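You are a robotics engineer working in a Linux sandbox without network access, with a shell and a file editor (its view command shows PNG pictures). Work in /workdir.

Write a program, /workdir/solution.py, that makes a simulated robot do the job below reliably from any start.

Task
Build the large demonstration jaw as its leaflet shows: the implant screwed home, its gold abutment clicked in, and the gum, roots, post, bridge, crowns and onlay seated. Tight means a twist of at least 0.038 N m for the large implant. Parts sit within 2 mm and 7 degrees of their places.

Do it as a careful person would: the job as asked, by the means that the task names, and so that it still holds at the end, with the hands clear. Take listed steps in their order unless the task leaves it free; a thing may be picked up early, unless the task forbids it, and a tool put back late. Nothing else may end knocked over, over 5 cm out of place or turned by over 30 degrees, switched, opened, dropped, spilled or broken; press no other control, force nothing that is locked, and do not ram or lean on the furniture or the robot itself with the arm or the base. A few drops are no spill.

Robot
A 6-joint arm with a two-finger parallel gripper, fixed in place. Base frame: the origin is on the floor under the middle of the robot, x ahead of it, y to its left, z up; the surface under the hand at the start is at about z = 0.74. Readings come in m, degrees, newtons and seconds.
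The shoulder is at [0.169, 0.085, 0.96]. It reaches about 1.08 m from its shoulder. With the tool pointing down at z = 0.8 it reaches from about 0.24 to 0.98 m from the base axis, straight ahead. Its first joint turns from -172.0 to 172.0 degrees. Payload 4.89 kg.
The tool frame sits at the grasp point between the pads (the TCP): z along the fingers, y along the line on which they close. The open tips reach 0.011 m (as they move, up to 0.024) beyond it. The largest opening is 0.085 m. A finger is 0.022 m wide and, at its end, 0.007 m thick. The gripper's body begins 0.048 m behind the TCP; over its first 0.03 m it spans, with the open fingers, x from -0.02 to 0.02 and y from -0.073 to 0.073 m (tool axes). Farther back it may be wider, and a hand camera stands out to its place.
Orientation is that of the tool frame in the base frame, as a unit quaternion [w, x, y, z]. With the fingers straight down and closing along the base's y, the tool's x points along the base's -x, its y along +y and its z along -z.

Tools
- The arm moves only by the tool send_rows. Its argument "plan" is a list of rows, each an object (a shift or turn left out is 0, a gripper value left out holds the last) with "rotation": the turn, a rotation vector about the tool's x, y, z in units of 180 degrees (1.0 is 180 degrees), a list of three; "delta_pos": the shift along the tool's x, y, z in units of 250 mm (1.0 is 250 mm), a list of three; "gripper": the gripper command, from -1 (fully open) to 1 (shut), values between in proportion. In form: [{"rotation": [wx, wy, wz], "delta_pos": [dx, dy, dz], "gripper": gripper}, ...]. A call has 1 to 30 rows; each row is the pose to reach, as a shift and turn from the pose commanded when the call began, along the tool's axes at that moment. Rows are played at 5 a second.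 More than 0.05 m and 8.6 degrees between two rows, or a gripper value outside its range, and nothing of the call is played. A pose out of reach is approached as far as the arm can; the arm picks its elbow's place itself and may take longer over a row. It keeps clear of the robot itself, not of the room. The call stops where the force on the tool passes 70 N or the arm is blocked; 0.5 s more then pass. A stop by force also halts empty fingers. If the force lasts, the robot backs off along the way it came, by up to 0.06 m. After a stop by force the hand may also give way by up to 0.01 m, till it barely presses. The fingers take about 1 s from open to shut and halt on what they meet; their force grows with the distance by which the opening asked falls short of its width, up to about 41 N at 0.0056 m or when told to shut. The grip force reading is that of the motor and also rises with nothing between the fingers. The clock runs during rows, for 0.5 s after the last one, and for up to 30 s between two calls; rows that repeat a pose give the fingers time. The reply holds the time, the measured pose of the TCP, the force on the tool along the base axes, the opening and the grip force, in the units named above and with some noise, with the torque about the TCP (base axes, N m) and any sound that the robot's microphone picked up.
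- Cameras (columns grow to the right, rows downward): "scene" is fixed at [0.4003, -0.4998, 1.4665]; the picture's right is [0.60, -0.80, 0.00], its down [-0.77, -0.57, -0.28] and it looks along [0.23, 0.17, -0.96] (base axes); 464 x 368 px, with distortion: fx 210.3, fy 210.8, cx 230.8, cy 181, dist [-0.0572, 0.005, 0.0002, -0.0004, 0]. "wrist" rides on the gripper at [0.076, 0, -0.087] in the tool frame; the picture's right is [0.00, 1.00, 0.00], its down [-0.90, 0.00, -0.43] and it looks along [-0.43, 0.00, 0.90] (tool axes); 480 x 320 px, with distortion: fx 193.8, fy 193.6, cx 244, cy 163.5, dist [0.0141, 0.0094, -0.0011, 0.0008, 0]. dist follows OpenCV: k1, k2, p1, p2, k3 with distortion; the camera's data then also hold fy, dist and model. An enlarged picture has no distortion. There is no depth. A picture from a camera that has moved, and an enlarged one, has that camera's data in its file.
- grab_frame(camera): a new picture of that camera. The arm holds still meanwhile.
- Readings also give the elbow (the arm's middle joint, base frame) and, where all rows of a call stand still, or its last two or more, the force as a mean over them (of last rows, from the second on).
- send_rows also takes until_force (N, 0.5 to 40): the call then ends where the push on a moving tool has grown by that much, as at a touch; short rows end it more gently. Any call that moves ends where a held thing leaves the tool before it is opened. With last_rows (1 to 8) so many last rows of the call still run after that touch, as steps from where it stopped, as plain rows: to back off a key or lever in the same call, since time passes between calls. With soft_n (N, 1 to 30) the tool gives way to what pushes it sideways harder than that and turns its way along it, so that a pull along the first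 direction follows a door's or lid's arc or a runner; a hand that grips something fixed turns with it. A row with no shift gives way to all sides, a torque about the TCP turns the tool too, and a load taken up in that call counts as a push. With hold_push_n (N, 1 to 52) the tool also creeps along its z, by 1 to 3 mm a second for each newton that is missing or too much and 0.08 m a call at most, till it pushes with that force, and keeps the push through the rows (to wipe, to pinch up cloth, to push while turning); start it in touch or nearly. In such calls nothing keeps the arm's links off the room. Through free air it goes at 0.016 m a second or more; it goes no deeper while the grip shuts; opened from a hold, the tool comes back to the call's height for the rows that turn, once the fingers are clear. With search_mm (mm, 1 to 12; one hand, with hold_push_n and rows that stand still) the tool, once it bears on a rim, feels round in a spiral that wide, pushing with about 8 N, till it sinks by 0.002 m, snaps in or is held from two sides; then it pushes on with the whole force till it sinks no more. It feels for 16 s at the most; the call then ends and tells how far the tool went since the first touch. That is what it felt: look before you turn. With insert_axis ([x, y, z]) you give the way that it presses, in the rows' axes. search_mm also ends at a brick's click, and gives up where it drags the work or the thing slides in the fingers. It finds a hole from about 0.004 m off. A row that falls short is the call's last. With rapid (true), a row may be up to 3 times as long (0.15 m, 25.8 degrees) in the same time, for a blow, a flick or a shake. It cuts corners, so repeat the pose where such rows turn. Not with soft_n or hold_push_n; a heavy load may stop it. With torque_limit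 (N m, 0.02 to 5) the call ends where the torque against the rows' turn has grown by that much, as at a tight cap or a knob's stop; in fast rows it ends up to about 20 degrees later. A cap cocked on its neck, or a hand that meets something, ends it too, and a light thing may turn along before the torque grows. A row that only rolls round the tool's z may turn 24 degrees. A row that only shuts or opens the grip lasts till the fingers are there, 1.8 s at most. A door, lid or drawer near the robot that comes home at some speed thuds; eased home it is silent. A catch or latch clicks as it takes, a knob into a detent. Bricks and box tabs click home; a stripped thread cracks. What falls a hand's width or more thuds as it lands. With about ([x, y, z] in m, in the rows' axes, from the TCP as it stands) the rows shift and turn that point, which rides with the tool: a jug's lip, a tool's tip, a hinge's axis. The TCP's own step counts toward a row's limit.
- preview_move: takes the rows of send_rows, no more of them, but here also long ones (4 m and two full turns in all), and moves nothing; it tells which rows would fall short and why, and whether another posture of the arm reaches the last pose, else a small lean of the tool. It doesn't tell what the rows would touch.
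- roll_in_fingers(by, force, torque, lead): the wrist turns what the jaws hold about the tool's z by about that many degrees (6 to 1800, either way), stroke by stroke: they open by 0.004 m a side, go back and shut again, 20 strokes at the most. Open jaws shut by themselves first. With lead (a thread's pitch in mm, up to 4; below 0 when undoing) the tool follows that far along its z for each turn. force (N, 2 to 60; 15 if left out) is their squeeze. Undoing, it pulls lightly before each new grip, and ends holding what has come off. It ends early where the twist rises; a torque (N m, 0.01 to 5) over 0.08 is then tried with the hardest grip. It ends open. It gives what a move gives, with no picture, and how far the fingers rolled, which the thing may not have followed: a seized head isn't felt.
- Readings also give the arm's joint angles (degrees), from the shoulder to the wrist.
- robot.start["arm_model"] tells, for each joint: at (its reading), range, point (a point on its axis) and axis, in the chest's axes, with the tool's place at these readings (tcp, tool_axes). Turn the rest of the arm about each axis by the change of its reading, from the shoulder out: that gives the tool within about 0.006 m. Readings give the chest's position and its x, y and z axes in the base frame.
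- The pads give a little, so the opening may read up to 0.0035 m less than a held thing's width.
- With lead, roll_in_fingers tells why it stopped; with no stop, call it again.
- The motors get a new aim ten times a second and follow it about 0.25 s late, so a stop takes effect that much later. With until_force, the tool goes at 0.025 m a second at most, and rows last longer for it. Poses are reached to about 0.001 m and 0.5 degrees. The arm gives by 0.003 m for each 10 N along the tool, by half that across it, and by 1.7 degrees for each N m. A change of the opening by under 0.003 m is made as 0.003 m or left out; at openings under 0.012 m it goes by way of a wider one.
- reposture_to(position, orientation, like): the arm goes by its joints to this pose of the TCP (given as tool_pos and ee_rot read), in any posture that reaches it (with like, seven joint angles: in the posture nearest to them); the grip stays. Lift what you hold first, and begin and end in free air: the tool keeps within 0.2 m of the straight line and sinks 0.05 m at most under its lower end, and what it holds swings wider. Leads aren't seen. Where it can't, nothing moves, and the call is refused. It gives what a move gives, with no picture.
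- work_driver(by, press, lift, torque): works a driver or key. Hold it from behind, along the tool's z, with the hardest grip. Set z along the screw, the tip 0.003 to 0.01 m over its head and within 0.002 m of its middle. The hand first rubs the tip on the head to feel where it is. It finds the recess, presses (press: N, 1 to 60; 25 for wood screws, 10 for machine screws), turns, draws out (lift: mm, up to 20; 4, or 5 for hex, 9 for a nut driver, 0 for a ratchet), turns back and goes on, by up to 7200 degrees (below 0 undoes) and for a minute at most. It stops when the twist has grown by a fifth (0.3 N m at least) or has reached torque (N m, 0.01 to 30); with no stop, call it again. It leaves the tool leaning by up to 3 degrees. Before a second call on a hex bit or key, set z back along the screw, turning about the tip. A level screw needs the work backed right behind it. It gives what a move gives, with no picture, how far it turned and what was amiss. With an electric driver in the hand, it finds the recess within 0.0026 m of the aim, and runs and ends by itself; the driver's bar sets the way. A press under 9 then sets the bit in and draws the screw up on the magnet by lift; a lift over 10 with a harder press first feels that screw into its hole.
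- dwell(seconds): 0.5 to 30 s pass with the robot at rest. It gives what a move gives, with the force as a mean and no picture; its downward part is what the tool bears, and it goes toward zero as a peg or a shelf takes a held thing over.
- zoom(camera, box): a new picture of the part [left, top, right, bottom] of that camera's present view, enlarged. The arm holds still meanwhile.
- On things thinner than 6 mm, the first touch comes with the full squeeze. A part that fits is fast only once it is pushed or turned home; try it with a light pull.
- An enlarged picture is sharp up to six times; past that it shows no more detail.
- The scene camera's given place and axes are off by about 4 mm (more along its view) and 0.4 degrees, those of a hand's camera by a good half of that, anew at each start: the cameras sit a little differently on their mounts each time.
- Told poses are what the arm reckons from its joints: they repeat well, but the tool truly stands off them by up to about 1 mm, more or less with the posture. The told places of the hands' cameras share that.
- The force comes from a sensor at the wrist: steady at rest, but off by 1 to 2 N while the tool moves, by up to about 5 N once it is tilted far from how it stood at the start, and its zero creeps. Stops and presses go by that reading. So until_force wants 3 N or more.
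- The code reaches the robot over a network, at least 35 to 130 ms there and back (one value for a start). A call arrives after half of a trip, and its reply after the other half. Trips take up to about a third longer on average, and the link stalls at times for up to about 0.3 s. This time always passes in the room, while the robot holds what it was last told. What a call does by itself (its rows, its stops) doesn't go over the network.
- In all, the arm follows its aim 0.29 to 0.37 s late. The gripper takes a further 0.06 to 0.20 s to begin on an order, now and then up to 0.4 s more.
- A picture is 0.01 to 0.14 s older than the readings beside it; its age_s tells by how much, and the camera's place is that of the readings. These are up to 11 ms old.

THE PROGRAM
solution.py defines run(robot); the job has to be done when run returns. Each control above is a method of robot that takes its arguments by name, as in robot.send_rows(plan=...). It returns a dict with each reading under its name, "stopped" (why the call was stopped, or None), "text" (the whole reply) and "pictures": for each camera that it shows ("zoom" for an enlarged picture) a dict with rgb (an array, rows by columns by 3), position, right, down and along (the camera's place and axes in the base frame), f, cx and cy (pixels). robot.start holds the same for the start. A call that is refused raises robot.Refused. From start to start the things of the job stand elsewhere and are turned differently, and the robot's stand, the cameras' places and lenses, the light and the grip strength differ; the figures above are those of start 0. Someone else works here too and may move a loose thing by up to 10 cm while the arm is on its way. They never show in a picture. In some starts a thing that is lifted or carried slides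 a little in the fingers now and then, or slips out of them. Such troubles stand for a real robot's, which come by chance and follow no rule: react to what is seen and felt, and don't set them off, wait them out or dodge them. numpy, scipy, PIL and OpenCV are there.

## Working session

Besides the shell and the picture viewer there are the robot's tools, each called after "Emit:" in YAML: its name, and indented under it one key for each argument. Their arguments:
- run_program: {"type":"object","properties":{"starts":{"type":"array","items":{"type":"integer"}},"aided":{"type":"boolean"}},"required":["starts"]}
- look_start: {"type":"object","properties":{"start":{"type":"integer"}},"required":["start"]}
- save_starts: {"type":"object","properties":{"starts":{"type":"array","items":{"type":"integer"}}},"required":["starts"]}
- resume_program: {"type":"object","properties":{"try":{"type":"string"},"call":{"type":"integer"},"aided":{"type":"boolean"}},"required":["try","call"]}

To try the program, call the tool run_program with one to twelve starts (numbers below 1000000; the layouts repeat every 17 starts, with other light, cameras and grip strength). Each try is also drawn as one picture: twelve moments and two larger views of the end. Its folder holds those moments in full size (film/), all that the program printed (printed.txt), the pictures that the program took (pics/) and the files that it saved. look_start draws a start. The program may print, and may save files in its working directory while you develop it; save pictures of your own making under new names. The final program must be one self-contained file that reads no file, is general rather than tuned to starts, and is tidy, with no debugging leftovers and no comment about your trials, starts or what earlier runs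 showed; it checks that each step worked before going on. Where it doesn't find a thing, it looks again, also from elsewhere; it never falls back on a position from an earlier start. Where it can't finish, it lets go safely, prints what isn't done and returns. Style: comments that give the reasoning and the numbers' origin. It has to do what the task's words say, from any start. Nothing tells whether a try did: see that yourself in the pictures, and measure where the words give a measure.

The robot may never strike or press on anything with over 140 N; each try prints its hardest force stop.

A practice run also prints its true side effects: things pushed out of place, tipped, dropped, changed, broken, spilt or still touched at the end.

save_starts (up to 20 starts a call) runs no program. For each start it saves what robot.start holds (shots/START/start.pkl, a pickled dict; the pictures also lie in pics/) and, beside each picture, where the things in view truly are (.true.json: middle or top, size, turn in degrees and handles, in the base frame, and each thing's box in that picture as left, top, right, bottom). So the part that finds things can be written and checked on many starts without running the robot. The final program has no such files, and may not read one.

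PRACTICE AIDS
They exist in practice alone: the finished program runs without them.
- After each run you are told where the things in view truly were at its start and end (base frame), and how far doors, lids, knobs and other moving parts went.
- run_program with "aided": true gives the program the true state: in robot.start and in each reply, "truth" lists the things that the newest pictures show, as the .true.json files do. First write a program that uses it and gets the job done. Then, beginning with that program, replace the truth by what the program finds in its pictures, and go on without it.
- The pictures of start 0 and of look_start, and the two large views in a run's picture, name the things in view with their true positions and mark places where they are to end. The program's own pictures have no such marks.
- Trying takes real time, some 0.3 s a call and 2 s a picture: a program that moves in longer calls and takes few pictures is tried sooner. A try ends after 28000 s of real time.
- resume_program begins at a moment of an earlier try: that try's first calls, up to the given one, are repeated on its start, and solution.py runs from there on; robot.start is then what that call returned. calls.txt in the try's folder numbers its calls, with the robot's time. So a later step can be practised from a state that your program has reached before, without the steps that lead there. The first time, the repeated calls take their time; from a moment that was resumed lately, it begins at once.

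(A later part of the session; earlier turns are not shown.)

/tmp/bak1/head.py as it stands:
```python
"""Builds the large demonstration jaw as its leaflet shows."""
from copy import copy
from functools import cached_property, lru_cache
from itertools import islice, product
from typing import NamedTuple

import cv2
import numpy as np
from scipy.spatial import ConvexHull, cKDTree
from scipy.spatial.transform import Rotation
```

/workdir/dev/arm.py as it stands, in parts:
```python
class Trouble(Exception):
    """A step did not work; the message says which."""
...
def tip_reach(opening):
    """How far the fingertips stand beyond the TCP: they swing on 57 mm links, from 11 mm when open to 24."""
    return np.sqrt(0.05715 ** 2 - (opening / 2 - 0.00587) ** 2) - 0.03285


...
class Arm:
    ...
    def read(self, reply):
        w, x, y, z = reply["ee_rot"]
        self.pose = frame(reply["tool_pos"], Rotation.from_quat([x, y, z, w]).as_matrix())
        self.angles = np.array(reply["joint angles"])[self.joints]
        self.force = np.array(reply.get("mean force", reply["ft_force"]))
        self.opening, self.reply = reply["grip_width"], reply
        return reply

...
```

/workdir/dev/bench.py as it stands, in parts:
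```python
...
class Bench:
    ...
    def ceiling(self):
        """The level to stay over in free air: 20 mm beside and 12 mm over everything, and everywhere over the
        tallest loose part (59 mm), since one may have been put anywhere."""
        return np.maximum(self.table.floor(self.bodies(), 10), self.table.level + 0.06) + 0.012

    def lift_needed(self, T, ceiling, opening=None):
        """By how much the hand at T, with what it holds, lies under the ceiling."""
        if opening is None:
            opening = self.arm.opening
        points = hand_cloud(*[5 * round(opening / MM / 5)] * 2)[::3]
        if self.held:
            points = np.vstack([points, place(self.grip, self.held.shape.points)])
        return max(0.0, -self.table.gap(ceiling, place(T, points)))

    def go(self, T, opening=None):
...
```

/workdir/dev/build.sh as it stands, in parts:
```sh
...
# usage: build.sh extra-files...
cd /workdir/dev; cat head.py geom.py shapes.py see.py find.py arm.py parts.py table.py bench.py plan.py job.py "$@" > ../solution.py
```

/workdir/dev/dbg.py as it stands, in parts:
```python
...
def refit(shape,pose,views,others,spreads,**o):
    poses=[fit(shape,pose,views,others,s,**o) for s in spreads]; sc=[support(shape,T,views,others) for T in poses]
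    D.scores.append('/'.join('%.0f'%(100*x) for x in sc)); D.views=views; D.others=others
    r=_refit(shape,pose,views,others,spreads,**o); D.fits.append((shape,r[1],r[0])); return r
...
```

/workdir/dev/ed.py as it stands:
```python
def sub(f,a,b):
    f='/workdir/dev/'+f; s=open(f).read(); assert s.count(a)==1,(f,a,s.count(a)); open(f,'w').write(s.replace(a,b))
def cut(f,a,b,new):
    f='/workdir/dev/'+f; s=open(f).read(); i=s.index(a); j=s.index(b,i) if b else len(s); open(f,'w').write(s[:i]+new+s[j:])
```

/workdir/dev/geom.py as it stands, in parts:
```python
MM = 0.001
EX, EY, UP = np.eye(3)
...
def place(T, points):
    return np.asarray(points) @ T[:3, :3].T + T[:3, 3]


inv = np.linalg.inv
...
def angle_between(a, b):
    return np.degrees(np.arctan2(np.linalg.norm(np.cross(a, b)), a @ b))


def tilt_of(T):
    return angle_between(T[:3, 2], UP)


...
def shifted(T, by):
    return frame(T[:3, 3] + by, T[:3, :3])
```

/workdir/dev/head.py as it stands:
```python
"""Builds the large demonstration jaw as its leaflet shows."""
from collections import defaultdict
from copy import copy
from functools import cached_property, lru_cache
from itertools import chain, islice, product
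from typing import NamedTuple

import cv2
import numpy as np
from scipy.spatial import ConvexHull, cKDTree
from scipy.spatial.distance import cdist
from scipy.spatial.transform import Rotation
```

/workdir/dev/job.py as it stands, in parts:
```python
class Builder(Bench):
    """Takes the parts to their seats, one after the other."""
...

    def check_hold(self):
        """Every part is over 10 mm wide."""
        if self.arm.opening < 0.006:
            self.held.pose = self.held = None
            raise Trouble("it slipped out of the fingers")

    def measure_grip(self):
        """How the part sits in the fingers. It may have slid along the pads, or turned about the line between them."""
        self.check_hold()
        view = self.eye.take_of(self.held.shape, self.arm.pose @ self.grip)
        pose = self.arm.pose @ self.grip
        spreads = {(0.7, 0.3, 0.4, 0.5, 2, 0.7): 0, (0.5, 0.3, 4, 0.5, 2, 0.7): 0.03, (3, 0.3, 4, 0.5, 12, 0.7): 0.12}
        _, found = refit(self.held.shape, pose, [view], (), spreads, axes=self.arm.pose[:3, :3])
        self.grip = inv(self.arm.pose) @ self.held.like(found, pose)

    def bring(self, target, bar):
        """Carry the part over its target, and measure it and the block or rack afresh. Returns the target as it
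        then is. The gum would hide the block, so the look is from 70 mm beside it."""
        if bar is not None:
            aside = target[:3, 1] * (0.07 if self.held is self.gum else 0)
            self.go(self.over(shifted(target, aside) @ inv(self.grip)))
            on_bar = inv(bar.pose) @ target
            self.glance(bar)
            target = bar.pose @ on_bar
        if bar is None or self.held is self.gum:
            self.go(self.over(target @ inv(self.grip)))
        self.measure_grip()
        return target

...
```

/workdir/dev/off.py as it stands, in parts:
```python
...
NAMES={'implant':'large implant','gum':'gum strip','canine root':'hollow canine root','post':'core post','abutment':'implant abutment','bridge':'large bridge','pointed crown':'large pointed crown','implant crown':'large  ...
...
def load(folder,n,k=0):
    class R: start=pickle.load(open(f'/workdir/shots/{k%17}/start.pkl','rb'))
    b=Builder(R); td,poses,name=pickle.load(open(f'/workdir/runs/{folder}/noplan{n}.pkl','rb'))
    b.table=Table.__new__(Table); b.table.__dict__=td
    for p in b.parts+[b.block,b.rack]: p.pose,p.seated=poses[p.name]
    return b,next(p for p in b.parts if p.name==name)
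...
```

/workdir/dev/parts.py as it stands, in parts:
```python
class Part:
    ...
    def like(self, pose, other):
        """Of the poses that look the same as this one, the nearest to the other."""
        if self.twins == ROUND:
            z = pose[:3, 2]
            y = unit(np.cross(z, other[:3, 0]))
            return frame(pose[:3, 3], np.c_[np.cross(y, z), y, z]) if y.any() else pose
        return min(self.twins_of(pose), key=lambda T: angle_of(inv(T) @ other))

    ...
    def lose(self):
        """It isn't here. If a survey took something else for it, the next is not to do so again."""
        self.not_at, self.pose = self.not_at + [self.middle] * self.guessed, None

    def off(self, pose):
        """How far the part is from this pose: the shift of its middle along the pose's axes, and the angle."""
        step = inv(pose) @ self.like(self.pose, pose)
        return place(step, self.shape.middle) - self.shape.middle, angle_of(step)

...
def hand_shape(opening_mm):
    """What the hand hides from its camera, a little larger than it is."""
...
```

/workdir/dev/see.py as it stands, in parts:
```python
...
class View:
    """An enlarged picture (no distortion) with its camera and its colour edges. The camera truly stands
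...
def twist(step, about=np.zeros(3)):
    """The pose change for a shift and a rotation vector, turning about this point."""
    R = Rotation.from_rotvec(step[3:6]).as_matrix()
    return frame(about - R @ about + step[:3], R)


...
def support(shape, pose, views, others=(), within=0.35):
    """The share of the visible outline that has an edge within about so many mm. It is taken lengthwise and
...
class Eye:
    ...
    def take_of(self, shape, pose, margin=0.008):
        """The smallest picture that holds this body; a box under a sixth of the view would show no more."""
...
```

```bash
cd /workdir/dev; export OMP_NUM_THREADS=1 OPENBLAS_NUM_THREADS=1; cat > /tmp/e.py <<'E'
exec(open('/workdir/dev/ed.py').read())
sub('parts.py','self.not_at + [self.middle] * self.guessed, None','self.not_at + [self.middle] if self.guessed else self.not_at, None')
cut('job.py','    def check_hold(self):','    def bring','''    def check_hold(self):
        """Every part is over 10 mm wide."""
        if self.arm.opening < 0.006:
            self.held.pose = self.held = None
            raise Trouble("it slipped out of the fingers")

    def measure_grip(self):
        """How the part sits in the fingers. It may have slid along the pads, or turned about the line between them.
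        It is taken to have done so only if that matches clearly better."""
        self.check_hold()
        part, tool = self.held, self.arm.pose
        views, options = [self.eye.take_of(part.shape, tool @ self.grip, 0.012)], {"axes": tool[:3, :3]}
        slid = {(0.7, 0.3, 0.4, 0.5, 2, 0.7): 0, (0.5, 0.3, 4, 0.5, 2, 0.7): 0.03}
        found = [refit(part.shape, tool @ self.grip, views, (), slid, **options)]
        for turn, slide in product(range(-40, 41, 10), (0, 0.006, 0.012)):
            pose = shifted(tool @ self.swung(turn), -UP * slide)
            found.append(refit(part.shape, pose, views, (), {(3, 0.3, 4, 0.5, 8, 0.7): 0.12 + 5 * slide}, **options))
        self.grip = inv(tool) @ part.like(max(found, key=first)[1], tool @ self.grip)

''')
sub('bench.py','''            points = np.vstack([points, place(self.grip, self.held.shape.points)])
        return max(0.0, -self.table.gap(ceiling, place(T, points)))
''','''            points = np.vstack([points] + [place(self.swung(turn), self.held.shape.points) for turn in (-30, 0, 30)])
        return max(0.0, -self.table.gap(ceiling, place(T, points)))

    def swung(self, degrees):
        """The grip after the part has turned so far about the line between the pads, 4 mm from their tips."""
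        return twist(np.r_[0, 0, 0, EY * np.radians(degrees)], UP * (tip_reach(self.arm.opening) - 0.004)) @ self.grip
''')
sub('bench.py','''"""By how much the hand at T, with what it holds, lies under the ceiling."""''','''"""By how much the hand at T lies under the ceiling, with what it holds, which may swing by 30 degrees."""''')
E
python3 /tmp/e.py
cat > t_grip.py <<'E'
exec(open('/workdir/dev/off.py').read())
import glob
class R: start=pickle.load(open(f'/workdir/shots/0/start.pkl','rb'))
rng=np.random.default_rng(0); n=bad=0; t0=time.time()
for folder in sys.argv[2:]:
    L=pickle.load(open(f'{folder}/log.pkl','rb'))
    for k,tag,name,vs,pose,poses,truth in L:
        if tag!='held': continue
        png,told,vp,f,c,tool,o=vs[0]
        v=View({'rgb':cv2.imdecode(png,1),'f':f,'cx':c[0],'cy':c[1]},told,inv(told)@vp,[(hand_shape(round(o/MM)),tool)])
        b=Builder(R); b.held=p=next(p for p in b.parts if p.name==name); b.arm.pose=tool; b.arm.opening=o; b.grip=inv(tool)@pose; b.eye.take_of=lambda *a:v
        turn=slide=0
        if sys.argv[1]=='p':
            turn=rng.uniform(-30,30); slide=rng.uniform(0,.004); b.grip=inv(tool)@shifted(tool@b.swung(turn),UP*slide)
        b.measure_grip(); T=tool@b.grip; t=truth[NAMES.get(name,name)]; n+=1
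        d=np.linalg.norm(place(T-pose,p.shape.middle))*1000; a=angle_between(T[:3,2],pose[:3,2])
        if d>1.2 or a>3: bad+=1; print(folder[-11:],k,name,'turn %.0f: moved %.1f mm %.0f deg'%(turn,d,a),'%.2f->%.2f'%(support(p.shape,pose,[v]),support(p.shape,T,[v])),'err',(place(T,p.shape.middle)-t['centre'])*1000,'tilt %s/%.0f'%(t['tilt'],tilt_of(T)),flush=True)
print(n,bad,'%.0fs'%(time.time()-t0))
E
(timeout 560 python3 t_grip.py n ../runs/027_* ../runs/026_start2* > /tmp/r1.txt 2>&1 & timeout 560 python3 t_grip.py p ../runs/026_start1* ../runs/025_start[02] > /tmp/r2.txt 2>&1; wait); cat /tmp/r1.txt /tmp/r2.txt
```

```text
027_start32 27 premolar root turn 0: moved 14.0 mm 7 deg 0.49->0.85 err [ 0.25 -1.08 -0.11] tilt 3/4
027_start32 29 premolar root turn 0: moved 14.2 mm 5 deg 0.47->0.87 err [ 0.35 -0.82  0.58] tilt 5/4
027_start32 30 premolar root turn 0: moved 12.4 mm 8 deg 0.33->0.81 err [ 0.84  0.47 -1.18] tilt 5/5
027_start35 54 bridge turn 0: moved 3.4 mm 23 deg 0.25->0.56 err [ 0.55 -0.11 -0.92] tilt 26/24
027_start38 50 premolar root turn 0: moved 8.6 mm 10 deg 0.50->0.87 err [ 0.81 -0.24  0.55] tilt 11/10
195 5 64s
026_start10 48 post turn 22: moved 1.7 mm 1 deg 0.86->0.86 err [0.53 1.03 1.42] tilt 1/1
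026_start10 66 pointed crown turn 10: moved 1.9 mm 2 deg 0.75->0.76 err [0.68 0.74 0.54] tilt 1/3
026_start10 93 onlay turn -22: moved 2.0 mm 6 deg 0.69->0.77 err [ 0.61 -0.72 -0.44] tilt 2/7
026_start13 8 implant turn -1: moved 0.4 mm 3 deg 0.79->0.77 err [0.81 0.28 0.59] tilt 0/4
026_start13 48 post turn 17: moved 1.3 mm 1 deg 0.92->0.91 err [1.13 0.78 1.91] tilt 1/1
026_start13 65 pointed crown turn -3: moved 3.3 mm 4 deg 0.85->0.87 err [-1.37  0.76  3.34] tilt 1/4
026_start13 69 pointed crown turn -16: moved 1.4 mm 1 deg 0.76->0.79 err [0.65 0.38 2.09] tilt 1/1
026_start13 81 onlay turn -25: moved 1.4 mm 5 deg 0.74->0.83 err [ 1.38 -0.6   0.13] tilt 3/8
026_start14 44 post turn 27: moved 1.3 mm 1 deg 0.86->0.87 err [0.95 0.95 1.57] tilt 0/1
026_start14 64 pointed crown turn 13: moved 4.6 mm 0 deg 0.56->0.67 err [ 0.08  1.69 -4.41] tilt 2/1
026_start14 68 pointed crown turn -23: moved 2.0 mm 3 deg 0.69->0.71 err [0.38 0.45 1.74] tilt 1/2
026_start14 80 onlay turn -29: moved 0.7 mm 3 deg 0.70->0.74 err [ 1.12 -0.89  0.57] tilt 1/5
026_start15 5 implant turn 29: moved 2.9 mm 5 deg 0.73->0.62 err [ 1.17 -2.23  0.81] tilt 0/5
026_start15 45 post turn -28: moved 1.7 mm 1 deg 0.84->0.87 err [0.51 1.21 1.04] tilt 0/1
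026_start15 63 pointed crown turn 15: moved 1.6 mm 2 deg 0.82->0.83 err [-0.51  0.89 -0.97] tilt 2/2
026_start15 75 onlay turn 20: moved 1.1 mm 4 deg 0.71->0.76 err [-0.33 -0.75 -0.01] tilt 1/6
026_start16 6 post turn -9: moved 1.4 mm 0 deg 0.86->0.86 err [ 1.41 -0.22  0.83] tilt 1/1
026_start16 12 post turn 28: moved 1.3 mm 1 deg 0.85->0.85 err [ 1.   -0.75  0.84] tilt 1/1
026_start16 24 post turn 23: moved 1.3 mm 1 deg 0.85->0.86 err [ 0.72 -0.56  0.41] tilt 0/0
026_start16 36 post turn 5: moved 2.3 mm 0 deg 0.85->0.84 err [ 0.86 -0.09  1.5 ] tilt 1/0
026_start16 42 post turn 19: moved 1.4 mm 1 deg 0.85->0.87 err [ 0.86 -0.76  0.82] tilt 0/0
026_start16 48 post turn -13: moved 1.2 mm 1 deg 0.86->0.86 err [ 1.08 -0.7   0.9 ] tilt 1/1
026_start16 54 post turn 19: moved 1.4 mm 1 deg 0.85->0.84 err [0.21 0.13 0.98] tilt 1/1
026_start16 60 post turn 28: moved 1.3 mm 0 deg 0.85->0.87 err [ 0.71 -0.61  0.6 ] tilt 0/0
026_start16 66 post turn 3: moved 2.4 mm 1 deg 0.86->0.86 err [ 0.48 -0.27  1.34] tilt 0/0
026_start16 78 post turn -6: moved 1.4 mm 1 deg 0.88->0.88 err [0.5  0.1  0.89] tilt 0/0
/025_start0 4 implant turn -25: moved 1.8 mm 1 deg 0.94->0.85 err [ 0.53 -0.92 -0.69] tilt 85/84
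/025_start0 8 implant turn -14: moved 1.5 mm 3 deg 0.75->0.72 err [ 0.9  -1.67  0.6 ] tilt 0/3
/025_start0 55 abutment turn 23: moved 1.9 mm 1 deg 0.95->0.96 err [0.83 0.32 2.64] tilt 1/1
/025_start0 72 implant crown turn 22: moved 2.5 mm 7 deg 0.73->0.74 err [ 0.09 -1.73 -0.5 ] tilt 4/8
/025_start0 77 onlay turn -22: moved 1.8 mm 22 deg 0.76->0.72 err [-0.02 -1.24 -0.37] tilt 1/23
/025_start2 14 gum turn 4: moved 1.5 mm 1 deg 0.70->0.61 err [-0.9  -0.11  1.54] tilt 0/1
/025_start2 61 pointed crown turn -0: moved 2.9 mm 2 deg 0.82->0.83 err [-1.26 -0.79  1.45] tilt 1/1
/025_start2 69 implant crown turn -26: moved 0.1 mm 3 deg 0.73->0.78 err [ 0.89 -0.91 -0.18] tilt 1/4
/025_start2 78 onlay turn 22: moved 1.0 mm 4 deg 0.74->0.79 err [ 0.68 -0.48 -0.47] tilt 2/6
109 35 36s
```

```bash
cd /workdir/dev; ls -la; cat build.sh; wc -l head.py geom.py shapes.py see.py find.py arm.py parts.py table.py bench.py plan.py job.py
```

```text
total 272
drwxr-xr-x 2 agent agent  4096 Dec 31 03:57 .
drwxr-xr-x 8 agent agent  4096 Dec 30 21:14 ..
-rw-r--r-- 1 agent agent  8486 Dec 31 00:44 arm.py
-rw-r--r-- 1 agent agent  4144 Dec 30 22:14 ba.py
-rw-r--r-- 1 agent agent  4325 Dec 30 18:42 base.py
-rw-r--r-- 1 agent agent 17856 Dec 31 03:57 bench.py
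-rw-r--r-- 1 agent agent  1305 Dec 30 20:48 block.pkl
-rwxr-xr-x 1 agent agent   178 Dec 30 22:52 build.sh
-rw-r--r-- 1 agent agent  6671 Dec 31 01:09 dbg.py
-rw-r--r-- 1 agent agent  2375 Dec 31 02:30 drop.py
-rw-r--r-- 1 agent agent   582 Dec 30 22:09 e1.py
-rw-r--r-- 1 agent agent  1557 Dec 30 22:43 e2.py
-rw-r--r-- 1 agent agent   462 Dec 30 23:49 e3.py
-rw-r--r-- 1 agent agent   277 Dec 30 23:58 ed.py
-rw-r--r-- 1 agent agent  7086 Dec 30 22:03 exp.py
-rw-r--r-- 1 agent agent  4509 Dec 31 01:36 find.py
-rw-r--r-- 1 agent agent   856 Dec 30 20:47 fit_block.py
-rw-r--r-- 1 agent agent  1341 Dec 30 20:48 fit_parts.py
-rw-r--r-- 1 agent agent  6749 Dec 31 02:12 geom.py
-rw-r--r-- 1 agent agent   408 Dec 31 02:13 head.py
-rw-r--r-- 1 agent agent 12201 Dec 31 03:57 job.py
-rw-r--r-- 1 agent agent   623 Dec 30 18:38 mont.py
-rw-r--r-- 1 agent agent  2883 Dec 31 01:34 off.py
-rw-r--r-- 1 agent agent   926 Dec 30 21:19 ortho.py
-rw-r--r-- 1 agent agent 12399 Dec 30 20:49 parts.pkl
-rw-r--r-- 1 agent agent  6768 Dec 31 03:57 parts.py
-rw-r--r-- 1 agent agent 12488 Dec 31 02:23 plan.py
-rw-r--r-- 1 agent agent   684 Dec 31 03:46 probe.py
-rwxr-xr-x 1 agent agent   376 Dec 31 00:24 rep.sh
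-rw-r--r-- 1 agent agent 12807 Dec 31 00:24 see.py
-rw-r--r-- 1 agent agent  4878 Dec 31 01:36 shapes.py
-rw-r--r-- 1 agent agent  6108 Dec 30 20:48 shapes0.py
-rw-r--r-- 1 agent agent  1296 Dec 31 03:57 t_grip.py
-rw-r--r-- 1 agent agent   979 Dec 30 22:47 t_id.py
-rw-r--r-- 1 agent agent  1108 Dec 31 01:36 t_inspect.py
-rw-r--r-- 1 agent agent   726 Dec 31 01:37 t_noplan.py
-rw-r--r-- 1 agent agent  1465 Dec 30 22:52 t_plan.py
-rw-r--r-- 1 agent agent  1182 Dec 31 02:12 t_rests.py
-rw-r--r-- 1 agent agent  7577 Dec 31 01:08 table.py
-rw-r--r-- 1 agent agent   716 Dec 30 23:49 vs.py
#!/bin/bash
# usage: build.sh extra-files...
cd /workdir/dev; cat head.py geom.py shapes.py see.py find.py arm.py parts.py table.py bench.py plan.py job.py "$@" > ../solution.py
   12 head.py
  159 geom.py
   69 shapes.py
  253 see.py
   77 find.py
  160 arm.py
  129 parts.py
  132 table.py
  324 bench.py
  204 plan.py
  268 job.py
 1787 total
```

```bash
cd /workdir/dev; cat head.py geom.py shapes.py see.py
```

```text
"""Builds the large demonstration jaw as its leaflet shows."""
from collections import defaultdict
from copy import copy
from functools import cached_property, lru_cache
from itertools import chain, islice, product
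from typing import NamedTuple

import cv2
import numpy as np
from scipy.spatial import ConvexHull, cKDTree
from scipy.spatial.distance import cdist
from scipy.spatial.transform import Rotation

MM = 0.001
EX, EY, UP = np.eye(3)


def rot(axis, degrees):
    axis = np.asarray(axis, float)
    return Rotation.from_rotvec(axis / np.linalg.norm(axis) * np.radians(degrees)).as_matrix()


def frame(p=(0, 0, 0), R=None):
    """A pose as a 4 x 4 matrix."""
    T = np.eye(4)
    T[:3, 3] = p
    if R is not None:
        T[:3, :3] = R
    return T


def place(T, points):
    return np.asarray(points) @ T[:3, :3].T + T[:3, 3]


inv = np.linalg.inv


def angle_of(R):
    return np.degrees(np.linalg.norm(Rotation.from_matrix(R[:3, :3]).as_rotvec()))


def angle_between(a, b):
    return np.degrees(np.arctan2(np.linalg.norm(np.cross(a, b)), a @ b))


def tilt_of(T):
    return angle_between(T[:3, 2], UP)


def yaw_of(T):
    return np.degrees(np.arctan2(T[1, 0], T[0, 0]))


def wrap(degrees):
    return (degrees + 180) % 360 - 180


def unit(v):
    return v / max(np.linalg.norm(v), 1e-12)


def ring(z, a, b, r=None, x=0.0):
    """A level ring of 28 points (mm): half sizes a and b, corner radius r; an ellipse without r."""
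    if r is None:
        t = (np.arange(28) + 0.5) * np.pi / 14
        return np.c_[x + a * np.cos(t), b * np.sin(t), np.full(28, z)]
    quarter = np.repeat(np.arange(4), 7)
    t = (quarter + np.tile(np.linspace(0, 1, 7), 4)) * np.pi / 2
    sx, sy = np.array([1, -1, -1, 1])[quarter], np.array([1, 1, -1, -1])[quarter]
    return np.c_[x + sx * (a - r) + r * np.cos(t), sy * (b - r) + r * np.sin(t), np.full(28, z)]


def tooth_ring(z, a, b, power, x=0.0, y=0.0, taper=0.0, slope=0.0, saddle=0.0, cusps=0.0):
    """A ring of a crown (mm): a superellipse that narrows along y and whose height waves."""
    t = np.arange(28) * np.pi / 14
    c, s = np.cos(t), np.sin(t)
    r = (np.abs(c) ** power + np.abs(s) ** power) ** (-1 / power)
    return np.c_[x + a * r * c * (1 + taper * r * s), y + b * r * s,
                 z + slope * s + saddle * np.cos(2 * t) + cusps * np.cos(4 * t)]


class Shape:
    """A mesh of lofted solids, with the rims of holes drawn on their upper and lower faces. A smooth solid has a
    crease only round its foot."""
    samples = 150  # of its outline

    def __init__(self, solids, rims=(), smooth=(), under=()):
        points, faces, creases, n = [], [], set(), 28
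        k, k1 = np.arange(n), (np.arange(n) + 1) % n
        for number, rings in enumerate(solids):
            rings = np.array(rings)
            base = sum(len(p) for p in points)
            ends = base + rings.size // 3
            points += [rings.reshape(-1, 3), rings[[0, -1]].mean(1)]
            for level in range(len(rings) - 1):
                lo, hi = base + level * n, base + level * n + n
                faces += [np.c_[lo + k, lo + k1, hi + k1], np.c_[lo + k, hi + k1, hi + k]]
            faces += [np.c_[base + k1, base + k, np.full(n, ends)],
                      np.c_[ends - n + k, ends - n + k1, np.full(n, ends + 1)]]
            creases |= {tuple(sorted((base + level * n + i, base + level * n + j)))
                        for level in range(1 if number in smooth else len(rings)) for i, j in zip(k, k1)}
        self.faces = np.vstack(faces)
        self.points = np.vstack([*points, *under, *rims]) * MM
        corner = self.points[self.faces]
        normals = np.cross(corner[:, 1] - corner[:, 0], corner[:, 2] - corner[:, 0])
        self.areas = np.linalg.norm(normals, axis=1) / 2
        self.normals = np.vstack([normals / (2 * self.areas[:, None] + 1e-18), -UP, UP])  # the last two for rims
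        sides = {}
        for f, face in enumerate(self.faces):
            for i in range(3):
                sides.setdefault(tuple(sorted((face[i], face[i - 1]))), []).append(f)
        # An edge is a crease where its two faces meet at over 35 degrees.
        rows = [(*e, *f, e in creases and self.normals[f[0]] @ self.normals[f[1]] < 0.82) for e, f in sides.items()]
        for number, side in enumerate([-2] * len(under) + [-1] * len(rims)):
            base = sum(len(p) for p in points) + number * n
            rows += [(base + i, base + j, side, side, True) for i, j in zip(k, k1)]
        rows = np.array(rows, int)
        self.edges, self.sides, self.sharp = rows[:, :2], rows[:, 2:4], rows[:, 4] > 0
        self.low, self.high = self.points.min(0), self.points.max(0)
        self.middle = (self.low + self.high) / 2
        self.radius = np.linalg.norm(self.points - self.middle, axis=1).max()

    def joined(self, bodies):
        """This shape and these bodies, (shape, pose) each, as one rigid shape whose outline can be fitted."""
        whole = copy(self)
        whole.samples = 500
        for shape, pose in bodies:
            points, faces = len(whole.points), len(whole.faces)
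            whole.points = np.vstack([whole.points, place(pose, shape.points)])
            whole.faces = np.vstack([whole.faces, shape.faces + points])
            whole.edges = np.vstack([whole.edges, shape.edges + points])
            whole.sides = np.vstack([whole.sides, shape.sides + faces * (shape.sides >= 0)])
            whole.normals = np.vstack([whole.normals[:-2], shape.normals @ pose[:3, :3].T])
            whole.sharp = np.r_[whole.sharp, shape.sharp]
        return whole

    @cached_property
    def cloud(self):
        """Points all over the surface, one to 4 square mm."""
        chance = np.random.default_rng(0)
        faces = chance.choice(self.faces, int(self.areas.sum() / (2 * MM) ** 2), p=self.areas / self.areas.sum())
        spread = np.einsum("pc,pck->pk", chance.dirichlet([1, 1, 1], len(faces)), self.points[faces])
        return np.vstack([self.points, spread])

    def grounded(self, R):
        """The pose with this orientation that has its middle over the origin and its lowest point at z = 0."""
        return frame(np.r_[-(R @ self.middle)[:2], -(self.points @ R[2]).min()], R)

    @cached_property
    def facets(self):
        """Of its hull: their normals, and their distances from its centre."""
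        planes = ConvexHull(self.points).equations
        return planes[:, :3], -planes[:, :3] @ self.cloud.mean(0) - planes[:, 3]

    def settled(self, R):
        """Its orientation once it has been put down turned so: it tips from facet to facet until its weight bears
        on the one that it lies on."""
        (downs, heights), down = self.facets, -R[2]
        for _ in range(20):
            down = downs[np.argmax(downs @ down / heights)]
        return Rotation.align_vectors([-UP], [R @ down])[0].as_matrix() @ R


def between(A, B, share):
    turn = Rotation.from_matrix(A[:3, :3].T @ B[:3, :3]).as_rotvec()
    return frame(A[:3, 3] + share * (B[:3, 3] - A[:3, 3]), A[:3, :3] @ Rotation.from_rotvec(share * turn).as_matrix())


def shifted(T, by):
    return frame(T[:3, 3] + by, T[:3, :3])


# The kit's shapes in mm, measured from enlarged pictures. Each has its origin in the middle of its foot, with
# z up and x along the jaw as it sits when built. Rows are the arguments of ring or tooth_ring.

def loft(*rows):
    return [ring(*row) for row in rows]


def crown(*rows, pit):
    """Tooth rings, closed by a small one that lies this far over the last."""
    rings = [tooth_ring(*row) for row in rows]
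    middle = rings[-1].mean(0)
    return rings + [(rings[-1] - middle) * [0.25, 0.25, 0.1] + middle + [0, 0, pit]]


def sockets(z):
    return loft((z, 8.6, 11.2, 8.5, -70), (z, 9.5, 12.2, 9.4, -22.1),
                (z, 13.4, 14.3, 10.1, 35.5), (z, 13.4, 14.3, 10.1, 68.9))


BLOCK = Shape([loft((0, 111.7, 39.7, 8), (12, 111.7, 39.7, 8)), loft((12, 98.8, 23.9, 9.7), (52, 98.8, 23.9, 9.7))]
              + [loft((52, 2.45, 2.45, None, x), (57.4, 2.45, 2.45, None, x), (59.1, 1.7, 1.7, None, x))
                 for x in (-89, 91)], sockets(52) + loft((52, 6.05, 6.05, None, -45.9)))
RACK = Shape([loft((0, 188, 26, 4), (35.6, 188, 26, 4))],
             loft((35.6, 14, 14.8, 10.6, -164.5), (35.6, 9.1, 11.6, 8.9, -70.5), (35.6, 6, 6, None, -23.5),
                  (35.6, 14, 14.8, 10.6, 23.5), (35.6, 10, 12.6, 9.8, 117.5)))
GUM = Shape([loft((0, 98.6, 22.6, 9.8), (8.4, 98.6, 22.6, 9.8), (9.3, 97.6, 21.6, 8.8))],
            sockets(9.3) + loft((9.3, 8.45, 8.45, None, -45.9), (9.3, 2.9, 2.9, None, -89), (9.3, 2.9, 2.9, None, 91)),
            smooth=[0])
IMPLANT = Shape([loft((0, 3.05, 3.05), (3.1, 5.4, 5.4), (28.1, 5.4, 5.4)), loft((28.1, 7.45, 7.45), (43, 7.45, 7.45))],
                loft((43, 4.2, 4.2)))
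CANINE = Shape([loft((0, 2.7, 5.3, 1.6), (9.8, 4.7, 7.2, 4.5), (31, 7.35, 9.85, 7), (46, 7.35, 9.85, 7.2))],
               loft((46, 3.4, 3.4)))
PREMOLAR = Shape([loft((0, 3.7, 5.9, 2.2), (8.8, 5.8, 8, 5.5), (30.5, 8.5, 10.85, 7.5), (46, 8.5, 10.85, 8.4)),
                  loft((46, 5.5, 7.5), (57.3, 4.5, 6.1), (59.2, 3.2, 4.5))])
MOLAR_BODY = loft((0, 7.6, 8.3, 3.5), (10.6, 10.1, 10.9, 8), (30.4, 12.3, 13.1, 9.3), (46, 12.2, 13.1, 9))
MOLAR = Shape([MOLAR_BODY, loft((46, 8.2, 9.8), (57, 6.7, 8.2), (59.3, 4.8, 6.9))])
DRILLED = Shape([MOLAR_BODY, [tooth_ring(46, 12.3, 13.7, 2.95, 0, -0.3, 0.06),
                              tooth_ring(51.4, 14.6, 15.2, 2.95, 0, -0.1, 0.06),
                              tooth_ring(59.1, 15.4, 16.4, 2.95, 0, -0.3, 0.07)]], loft((59.1, 8.4, 6.4, 3.1)))
POST = Shape([loft((0, 1.7, 1.7), (1, 2.3, 2.3), (13, 2.3, 2.3)), loft((13, 4.7, 6.7), (23.7, 4, 5.7), (26.4, 2.9, 4))])
ABUTMENT = Shape([loft((0, 2.5, 2.5), (1, 3.2, 3.2), (8, 3.2, 3.2)), loft((8, 7.55, 7.55), (8.7, 7.55, 7.55)),
                  loft((8.7, 5.7, 5.7), (19.2, 4.9, 4.9), (22.1, 3.4, 3.4))])
ONLAY = Shape([loft((0, 6.5, 4, 2), (7, 7, 4.5, 2)), crown(
    (7, 15.1, 16.3, 3.1, 0.1, 0.1, 0.08), (10.7, 15, 16.1, 2.8, -0.2, 0, 0.06, 0, -0.3, -0.9),
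    (13.9, 13.1, 15.4, 2.9, 0.6, -0.5, 0.13, 0.6, -0.7, -1.4),
    (18.3, 9.8, 12.7, 3.2, -0.5, 0.2, 0.05, 0.9, 1.2, -1.6), pit=-3)], smooth=[1])
BRIDGE = Shape([crown(
    (0, 8.1, 10.9, 2.6, -31.8, -0.1, 0.01), (5.3, 10, 12.6, 2.9, -31.2, -0.1, 0.02, 0.5, -0.2, 0.6),
    (14, 9.8, 13.5, 2.9, -32.2, -0.1, 0, 0.5, 0.7, 0.3), (20.3, 9.5, 12.4, 2.6, -31.3, -0.2, -0.03, 0.3, 0.2, 0.2),
    (24, 6.9, 10.2, 2.6, -31.9, -0.9, -0.03, 0.3, -0.6, -0.1), pit=-3), crown(
    (1, 12.7, 12.2, 3.1, -4.3, 0.2, 0.04, -0.2, -0.2, -0.3), (4.9, 15.8, 14.2, 3.1, -3.9, 0.2, -0.06, -0.5, 0.1, -0.3),
    (11.4, 17.4, 15.6, 2.9, -4.1, 0.5, -0.07, 0.6, 0, -0.8), (19, 15.7, 14.9, 2.9, -3.9, 0.4, -0.09, 0.2, 0.4, -0.2),
    (22.9, 12.1, 11.9, 3.3, -4.5, 0.1, -0.03, 0.4, 0.2, -0.4), pit=-3), crown(
    (0, 13.2, 13.1, 2.7, 26.5, 0.1, 0.08), (4.3, 15, 15.1, 3.1, 26.6, 0.3, 0.07, 0.4, 0.2, -0.3),
    (13, 16.1, 16.5, 3.1, 26.5, 0.2, 0.07, -0.1, 0.9, 0.3), (18.9, 14.9, 15.7, 2.7, 26.8, 0, 0.11, 0.1, -0.2, -1),
    (22.2, 12.6, 12.2, 3.6, 26.7, -0.4, 0.13, 0.3, -1.1, -0.4), pit=-3)], smooth=[0, 1, 2],
    under=loft((0, 5.9, 7.9, None, -31.3), (0, 8.6, 10.2, None, 26.3)))
POINTED = Shape([crown(
    (0, 7.2, 11.1, 2.25, -0.1, 1.6, -0.09), (5, 8.4, 12.5, 2.3, 0.1, 1, -0.06, -0.5, 0.4, 0.5),
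    (12, 11.1, 10.9, 1.9, 0.1, -0.2, 0.1, -0.1, 0, -0.1), (21.6, 10.4, 6.1, 2.3, -0.2, -1.1, 0.26, -1.2, -0.4, -0.5),
    (25.7, 8.4, 4.5, 1.6, 0, -0.9, 0.12, -1.2, 0.3, -1.1), (29.5, 3.2, 1.9, 2, 0.2, -0.5, 0, -0.8, -0.3, -0.1),
    pit=1.2)], smooth=[0], under=loft((0, 5.1, 7.1)))
IMPLANT_CROWN = Shape([crown(
    (0, 8.4, 10.6, 2.6, 0, 0.2, -0.11), (5.5, 10.4, 12.8, 2.3, 0, 0, -0.09, -0.4, 0.6, -0.3),
    (10.9, 10.8, 13.6, 2.4, 0, 0.2, -0.09, 0.4, -0.2, -0.4), (17, 10.3, 13, 2.3, 0, 0.2, -0.1, -0.3, -1.1, -0.6),
    (20.7, 9.4, 11.7, 2.3, 0.1, -0.1, 0, -0.1, -2.2, -0.2), (22.9, 8.8, 9.1, 2.1, -0.1, -0.4, 0, 0.1, -3.7, 0.4),
    pit=-1.9)], smooth=[0], under=loft((0, 6.1, 6.1)))


def camera_pose(picture):
    axes = np.c_[picture["right"], picture["down"], picture["along"]]
    return frame(picture["position"], Rotation.from_matrix(axes).as_matrix())


class View:
    """An enlarged picture (no distortion) with its camera and its colour edges. The camera truly stands
    off its told pose by the mount; blockers are bodies that may hide things."""

    def __init__(self, picture, told=None, mount=np.eye(4), blockers=()):
        self.told = camera_pose(picture) if told is None else told
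        self.set_mount(mount)
        self.f, self.centre = picture["f"], np.array([picture["cx"], picture["cy"]])
        self.rgb = picture["rgb"]
        self.size = np.array(self.rgb.shape[1::-1])
        self.blockers = list(blockers)

    def set_mount(self, mount):
        self.pose = self.told @ mount
        self.R, self.eye = self.pose[:3, :3], self.pose[:3, 3]

    def project(self, points):
        q = (np.asarray(points) - self.eye) @ self.R
        depth = np.maximum(q[..., 2], 0.005)
        return self.centre + self.f * q[..., :2] / depth[..., None], depth

    def rays(self, pixels):
        q = (np.asarray(pixels, float) - self.centre) / self.f
        return np.concatenate([q, np.ones(q.shape[:-1] + (1,))], -1) @ self.R.T

    def on_level(self, pixels, z):
        rays = self.rays(pixels)
        return self.eye + rays * ((z - self.eye[2]) / np.minimum(rays[..., 2:], -1e-3))

    def inside(self, pixels, margin=0):
        return np.all((pixels >= margin) & (pixels <= self.size - 1 - margin), -1)

    @cached_property
    def tensor(self):
        return edge_tensor(self.rgb)

    @lru_cache(64)
    def directions(self, blur):
        return directions(self.tensor, blur)

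    @cached_property
    def tint(self):
        """Per pixel: how yellow and how green it is, as log ratios that shade doesn't change."""
        r, g, b = cv2.split(np.log(cv2.GaussianBlur(self.rgb.astype(np.float32), (0, 0), 1.5) + 4))
        return np.dstack([r - b, g - (r + b) / 2])


def edge_tensor(rgb, valid=slice(None)):
    """Per pixel: the squared colour gradient in units of the picture's grain, as its doubled-angle
    vector and its size. Soft shadows are filtered out."""
    r, g, b = cv2.split(rgb.astype(np.float32))
    light = cv2.GaussianBlur((r + g + b) / 3, (0, 0), 8) + 40
    total = 0
    for channel in ((r + g + b) / 3, r - g, (r + g) / 2 - b):
        channel = (cv2.GaussianBlur(channel, (0, 0), 1.0) - 0.7 * cv2.GaussianBlur(channel, (0, 0), 4)) / light
        gx, gy = cv2.Sobel(channel, -1, 1, 0) / 8, cv2.Sobel(channel, -1, 0, 1) / 8
        grain = max(np.percentile((gx * gx + gy * gy)[valid], 40) * 2, 0.0012 ** 2)
        total = total + np.dstack([gx * gx - gy * gy, 2 * gx * gy, gx * gx + gy * gy]) / np.float32(grain)
    return total


def directions(tensor, blur):
    """The edges' doubled-angle vectors, all clear ones of about the same length, blurred by so many pixels."""
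    return cv2.GaussianBlur(tensor[..., :2] / (tensor[..., 2:] + 5 ** 2), (0, 0), blur)


def sample(image, pixels):
    pixels = np.asarray(pixels, np.float32)
    flat = pixels.reshape(-1, 2)
    rows = -(-len(flat) // 1024)
    grid = np.zeros((max(rows, 1) * 1024, 2), np.float32)
    grid[:len(flat)] = flat
    out = cv2.remap(image, grid.reshape(-1, 1024, 2), None, cv2.INTER_LINEAR)
    return out.reshape((-1,) + image.shape[2:])[:len(flat)].reshape(pixels.shape[:-1] + image.shape[2:])


def hidden(view, pixels, depth, bodies, slack=0.0012):
    """Which of these points lie behind one of the bodies, (shape, pose) each."""
    out = np.zeros(len(pixels), bool)
    if not len(pixels):
        return out
    low, high = pixels.min(0), pixels.max(0)
    for shape, pose in bodies:
        uv, z = view.project(place(pose, shape.points))
        if np.any(uv.max(0) < low) or np.any(uv.min(0) > high):
            continue
        tri = uv[shape.faces]
        e1, e2 = tri[:, 1] - tri[:, 0], tri[:, 2] - tri[:, 0]
        det = e1[:, 0] * e2[:, 1] - e1[:, 1] * e2[:, 0]
        keep = (det < -1e-6) & np.all(tri.max(1) > low, 1) & np.all(tri.min(1) < high, 1)
        if not keep.any():
            continue
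        e1, e2, det, first, w = e1[keep], e2[keep], det[keep], tri[keep, 0], 1 / z[shape.faces[keep]]
        ka, kb = np.array([e2[:, 1], -e2[:, 0]]) / det, np.array([-e1[:, 1], e1[:, 0]]) / det
        a, b = pixels @ ka - (first.T * ka).sum(0), pixels @ kb - (first.T * kb).sum(0)
        i, j = np.nonzero((a > 1e-3) & (b > 1e-3) & (a + b < 0.999))
        near = 1 / (w[j, 0] + a[i, j] * (w[j, 1] - w[j, 0]) + b[i, j] * (w[j, 2] - w[j, 0]))
        out[i[near < depth[i] - slack]] = True
    return out


def outline(shape, pose, view, others=(), count=None):
    """Points on the shape's visible silhouettes and creases: where they are on the shape,
    their pixels and their unit normals in the picture."""
    eye, count = place(inv(pose), view.eye), count or shape.samples
    to_eye = eye - shape.points[shape.edges[:, 0]]
    facing = np.einsum("esk,ek->es", shape.normals[shape.sides], to_eye) > 0
    chosen = shape.edges[(facing[:, 0] != facing[:, 1]) | (shape.sharp & facing.any(1))]
    uv = view.project(place(pose, shape.points))[0]
    step = uv[chosen[:, 1]] - uv[chosen[:, 0]]
    length = np.linalg.norm(step, axis=1)
    ends = np.cumsum(length)
    along = (np.arange(count) + 0.5) / count * ends[-1]
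    which = np.searchsorted(ends, along)
    share = (1 - (ends[which] - along) / length[which])[:, None]
    local = shape.points[chosen[which, 0]] * (1 - share) + shape.points[chosen[which, 1]] * share
    pixels, depth = view.project(place(pose, local))
    normals = step[which, ::-1] * [1, -1] / length[which, None]
    keep = view.inside(pixels, 3)
    keep[keep] = ~hidden(view, pixels[keep], depth[keep], [(shape, pose), *others, *view.blockers])
    return local[keep], pixels[keep], normals[keep]


def strength(view, pixels, normals):
    """The edge strength across these normals, in grains; the pixels may have further axes."""
    t = sample(view.tensor, pixels)
    c, s = normals[..., 0] ** 2 - normals[..., 1] ** 2, 2 * normals[..., 0] * normals[..., 1]
    return np.sqrt(np.maximum(t[..., 0] * c + t[..., 1] * s, 0))


def match_edges(view, pixels, normals, reach):
    """Along each normal, the offset (px) of the likeliest edge within reach, and its weight (0 to 1)."""
    steps = np.arange(-np.ceil(reach) - 1, np.ceil(reach) + 2)
    s = strength(view, pixels[:, None] + steps[:, None] * normals[:, None], normals[:, None])
    left, mid, right = s[:, :-2], s[:, 1:-1], s[:, 2:]
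    weight = np.where((mid >= left) & (mid > right), mid ** 2 / (mid ** 2 + 4 ** 2), 0)
    best = np.argmax(weight * (1 + 0.15 * np.log1p(mid)) * np.exp(-0.7 * (steps[1:-1] / reach) ** 2), 1)
    i = np.arange(len(s))
    left, mid, right = left[i, best], mid[i, best], right[i, best]
    fine = np.clip((right - left) / (2 * np.maximum(2 * mid - left - right, 1e-6)), -0.5, 0.5)
    return steps[best + 1] + fine, weight[i, best]


def edge_terms(shape, pose, view, others, reach, count=None):
    """For each visible outline point: its place, the pixels by which it moves across the edge per
    metre of shift, the offset of the edge found there, its weight, and the pixels per metre.
    reach is in metres."""
    local, pixels, normals = outline(shape, pose, view, others, count)
    points = place(pose, local)
    depth = (points - view.eye) @ view.R[:, 2]
    scale = view.f / np.median(depth) if len(depth) else 1.0
    offset, weight = match_edges(view, pixels, normals, max(reach * scale, 1.5))
    slope = np.c_[normals, -((pixels - view.centre) * normals).sum(1) / view.f] * (view.f / depth)[:, None]
    return points, slope @ view.R.T, offset, weight, scale


def twist(step, about=np.zeros(3)):
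    """The pose change for a shift and a rotation vector, turning about this point."""
    R = Rotation.from_rotvec(step[3:6]).as_matrix()
    return frame(about - R @ about + step[:3], R)


# How far a fit may leave its first guess: mm along x, y, z and degrees about them.
LEVEL = (20, 20, 0.01, 0.01, 0.01, 30)
RESTING = (10, 10, 1, 1, 1, 30)
FREE = (10, 10, 5, 15, 15, 20)
REACHES = (3, 2, 1.4, 1, 0.7, 0.5, 0.5)


def fit(shape, pose, views, others=(), spread=FREE, reaches=REACHES, axes=np.eye(3), mount=None, count=None):
    """The pose that lays the shape's outline on the pictures' edges, by Gauss-Newton steps that look for edges
    within ever smaller reaches (mm). The spread counts along these axes. Given the camera's mount, it is
    fitted too, and returned as well."""
    both = np.kron(np.eye(2), axes)
    prior = both @ np.diag(1 / (np.array(spread) * np.repeat([MM, np.pi / 180], 3)) ** 2) @ both.T
    first, size = pose, 6 if mount is None else 12
    for reach in reaches:
        middle = place(pose, shape.middle)
        moved = np.r_[middle - place(first, shape.middle), Rotation.from_matrix(pose[:3, :3] @ first[:3, :3].T).as_rotvec()]
        H, g = np.diag([0.0] * 6 + [1e5] * 3 + [1e4] * 3), np.zeros(12)
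        H[:6, :6], g[:6] = prior, -prior @ moved
        for view in views:
            if mount is not None:
                view.set_mount(mount)
            points, slope, offset, weight, scale = edge_terms(shape, pose, view, others, reach * MM, count)
            J = np.c_[slope, np.cross(points - middle, slope), -slope @ view.R, -np.cross(points - view.eye, slope) @ view.R]
            # Neighbouring points share their errors, so about five of them count as one.
            scatter = max(0.35 * reach * MM * scale, 0.7)
            weight = 0.2 * weight / (scatter ** 2 + offset ** 2)
            H += J.T @ (J * weight[:, None])
            g += J.T @ (weight * offset)
        step = np.linalg.solve(H[:size, :size], g[:size])
        pose = twist(step, middle) @ pose
        if mount is not None:
            mount = mount @ twist(step[6:])
    return pose if mount is None else (pose, mount)


def support(shape, pose, views, others=(), within=0.35):
    """The share of the visible outline that has an edge within about so many mm. It is taken lengthwise and
    crosswise, so that a pair of parallel edges doesn't pass for a long part."""
    found, whole = np.zeros(2), np.zeros(2)
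    for view in views:
        _, pixels, normals = outline(shape, pose, view, others)
        if len(pixels):
            tolerance = max(within * MM * view.f / np.linalg.norm(place(pose, shape.middle) - view.eye), 0.7)
            offset, weight = match_edges(view, pixels, normals, 2 * tolerance)
            ways = (normals @ np.linalg.eigh(normals.T @ normals)[1]) ** 2
            found, whole = found + weight * np.exp(-0.5 * (offset / tolerance) ** 2) @ ways, whole + ways.sum(0)
    overall = found.sum() / max(whole.sum(), 1)
    return np.sqrt(np.prod((found + 4 * overall) / (whole + 4))) * min(1, whole.sum() / 40)


def refit(shape, pose, views, others, spreads, **options):
    """The best (support, pose) of fits with these spreads, each with the handicap that a freer fit has to make up."""
    poses = [(fit(shape, pose, views, others, spread, **options), handicap) for spread, handicap in spreads.items()]
    return max(((support(shape, T, views, others) - handicap, T) for T, handicap in poses), key=first)


def first(entry):
    return entry[0]


class Eye:
    """The wrist camera. Its told place is about 1 mm off the tool's told pose, so it is reckoned from the tool."""

    def __init__(self, robot, arm):
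        self.robot, self.arm = robot, arm
        self.whole = View(robot.start["pictures"]["wrist"])
        self.in_tool, self.mount = inv(arm.pose) @ self.whole.told, np.eye(4)

    def take(self, box):
        picture = self.robot.zoom(camera="wrist", box=[int(round(edge)) for edge in box])["pictures"]["zoom"]
        # The picture's axes are told more finely than the tool's quaternion.
        tool = self.arm.pose = frame(self.arm.pose[:3, 3], camera_pose(picture)[:3, :3] @ self.in_tool[:3, :3].T)
        return View(picture, tool @ self.in_tool, self.mount, [(hand_shape(round(self.arm.opening / MM)), tool)])

    def take_of(self, shape, pose, margin=0.008):
        """The smallest picture that holds this body; a box under a sixth of the view would show no more."""
        q = place(inv(self.arm.pose @ self.in_tool) @ pose, shape.points)
        scale = self.whole.f / np.maximum(q[:, 2:], 0.03)
        pixels = self.whole.centre + q[:, :2] * scale
        low, high = np.clip([(pixels - margin * scale).min(0), (pixels + margin * scale).max(0)], 0, self.whole.size)
        half = self.whole.size / 2 * np.clip(((high - low) / self.whole.size).max(), 1 / 6, 1)
        middle = np.clip((low + high) / 2, half, self.whole.size - half)
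        return self.take([*(middle - half), *(middle + half)])
```

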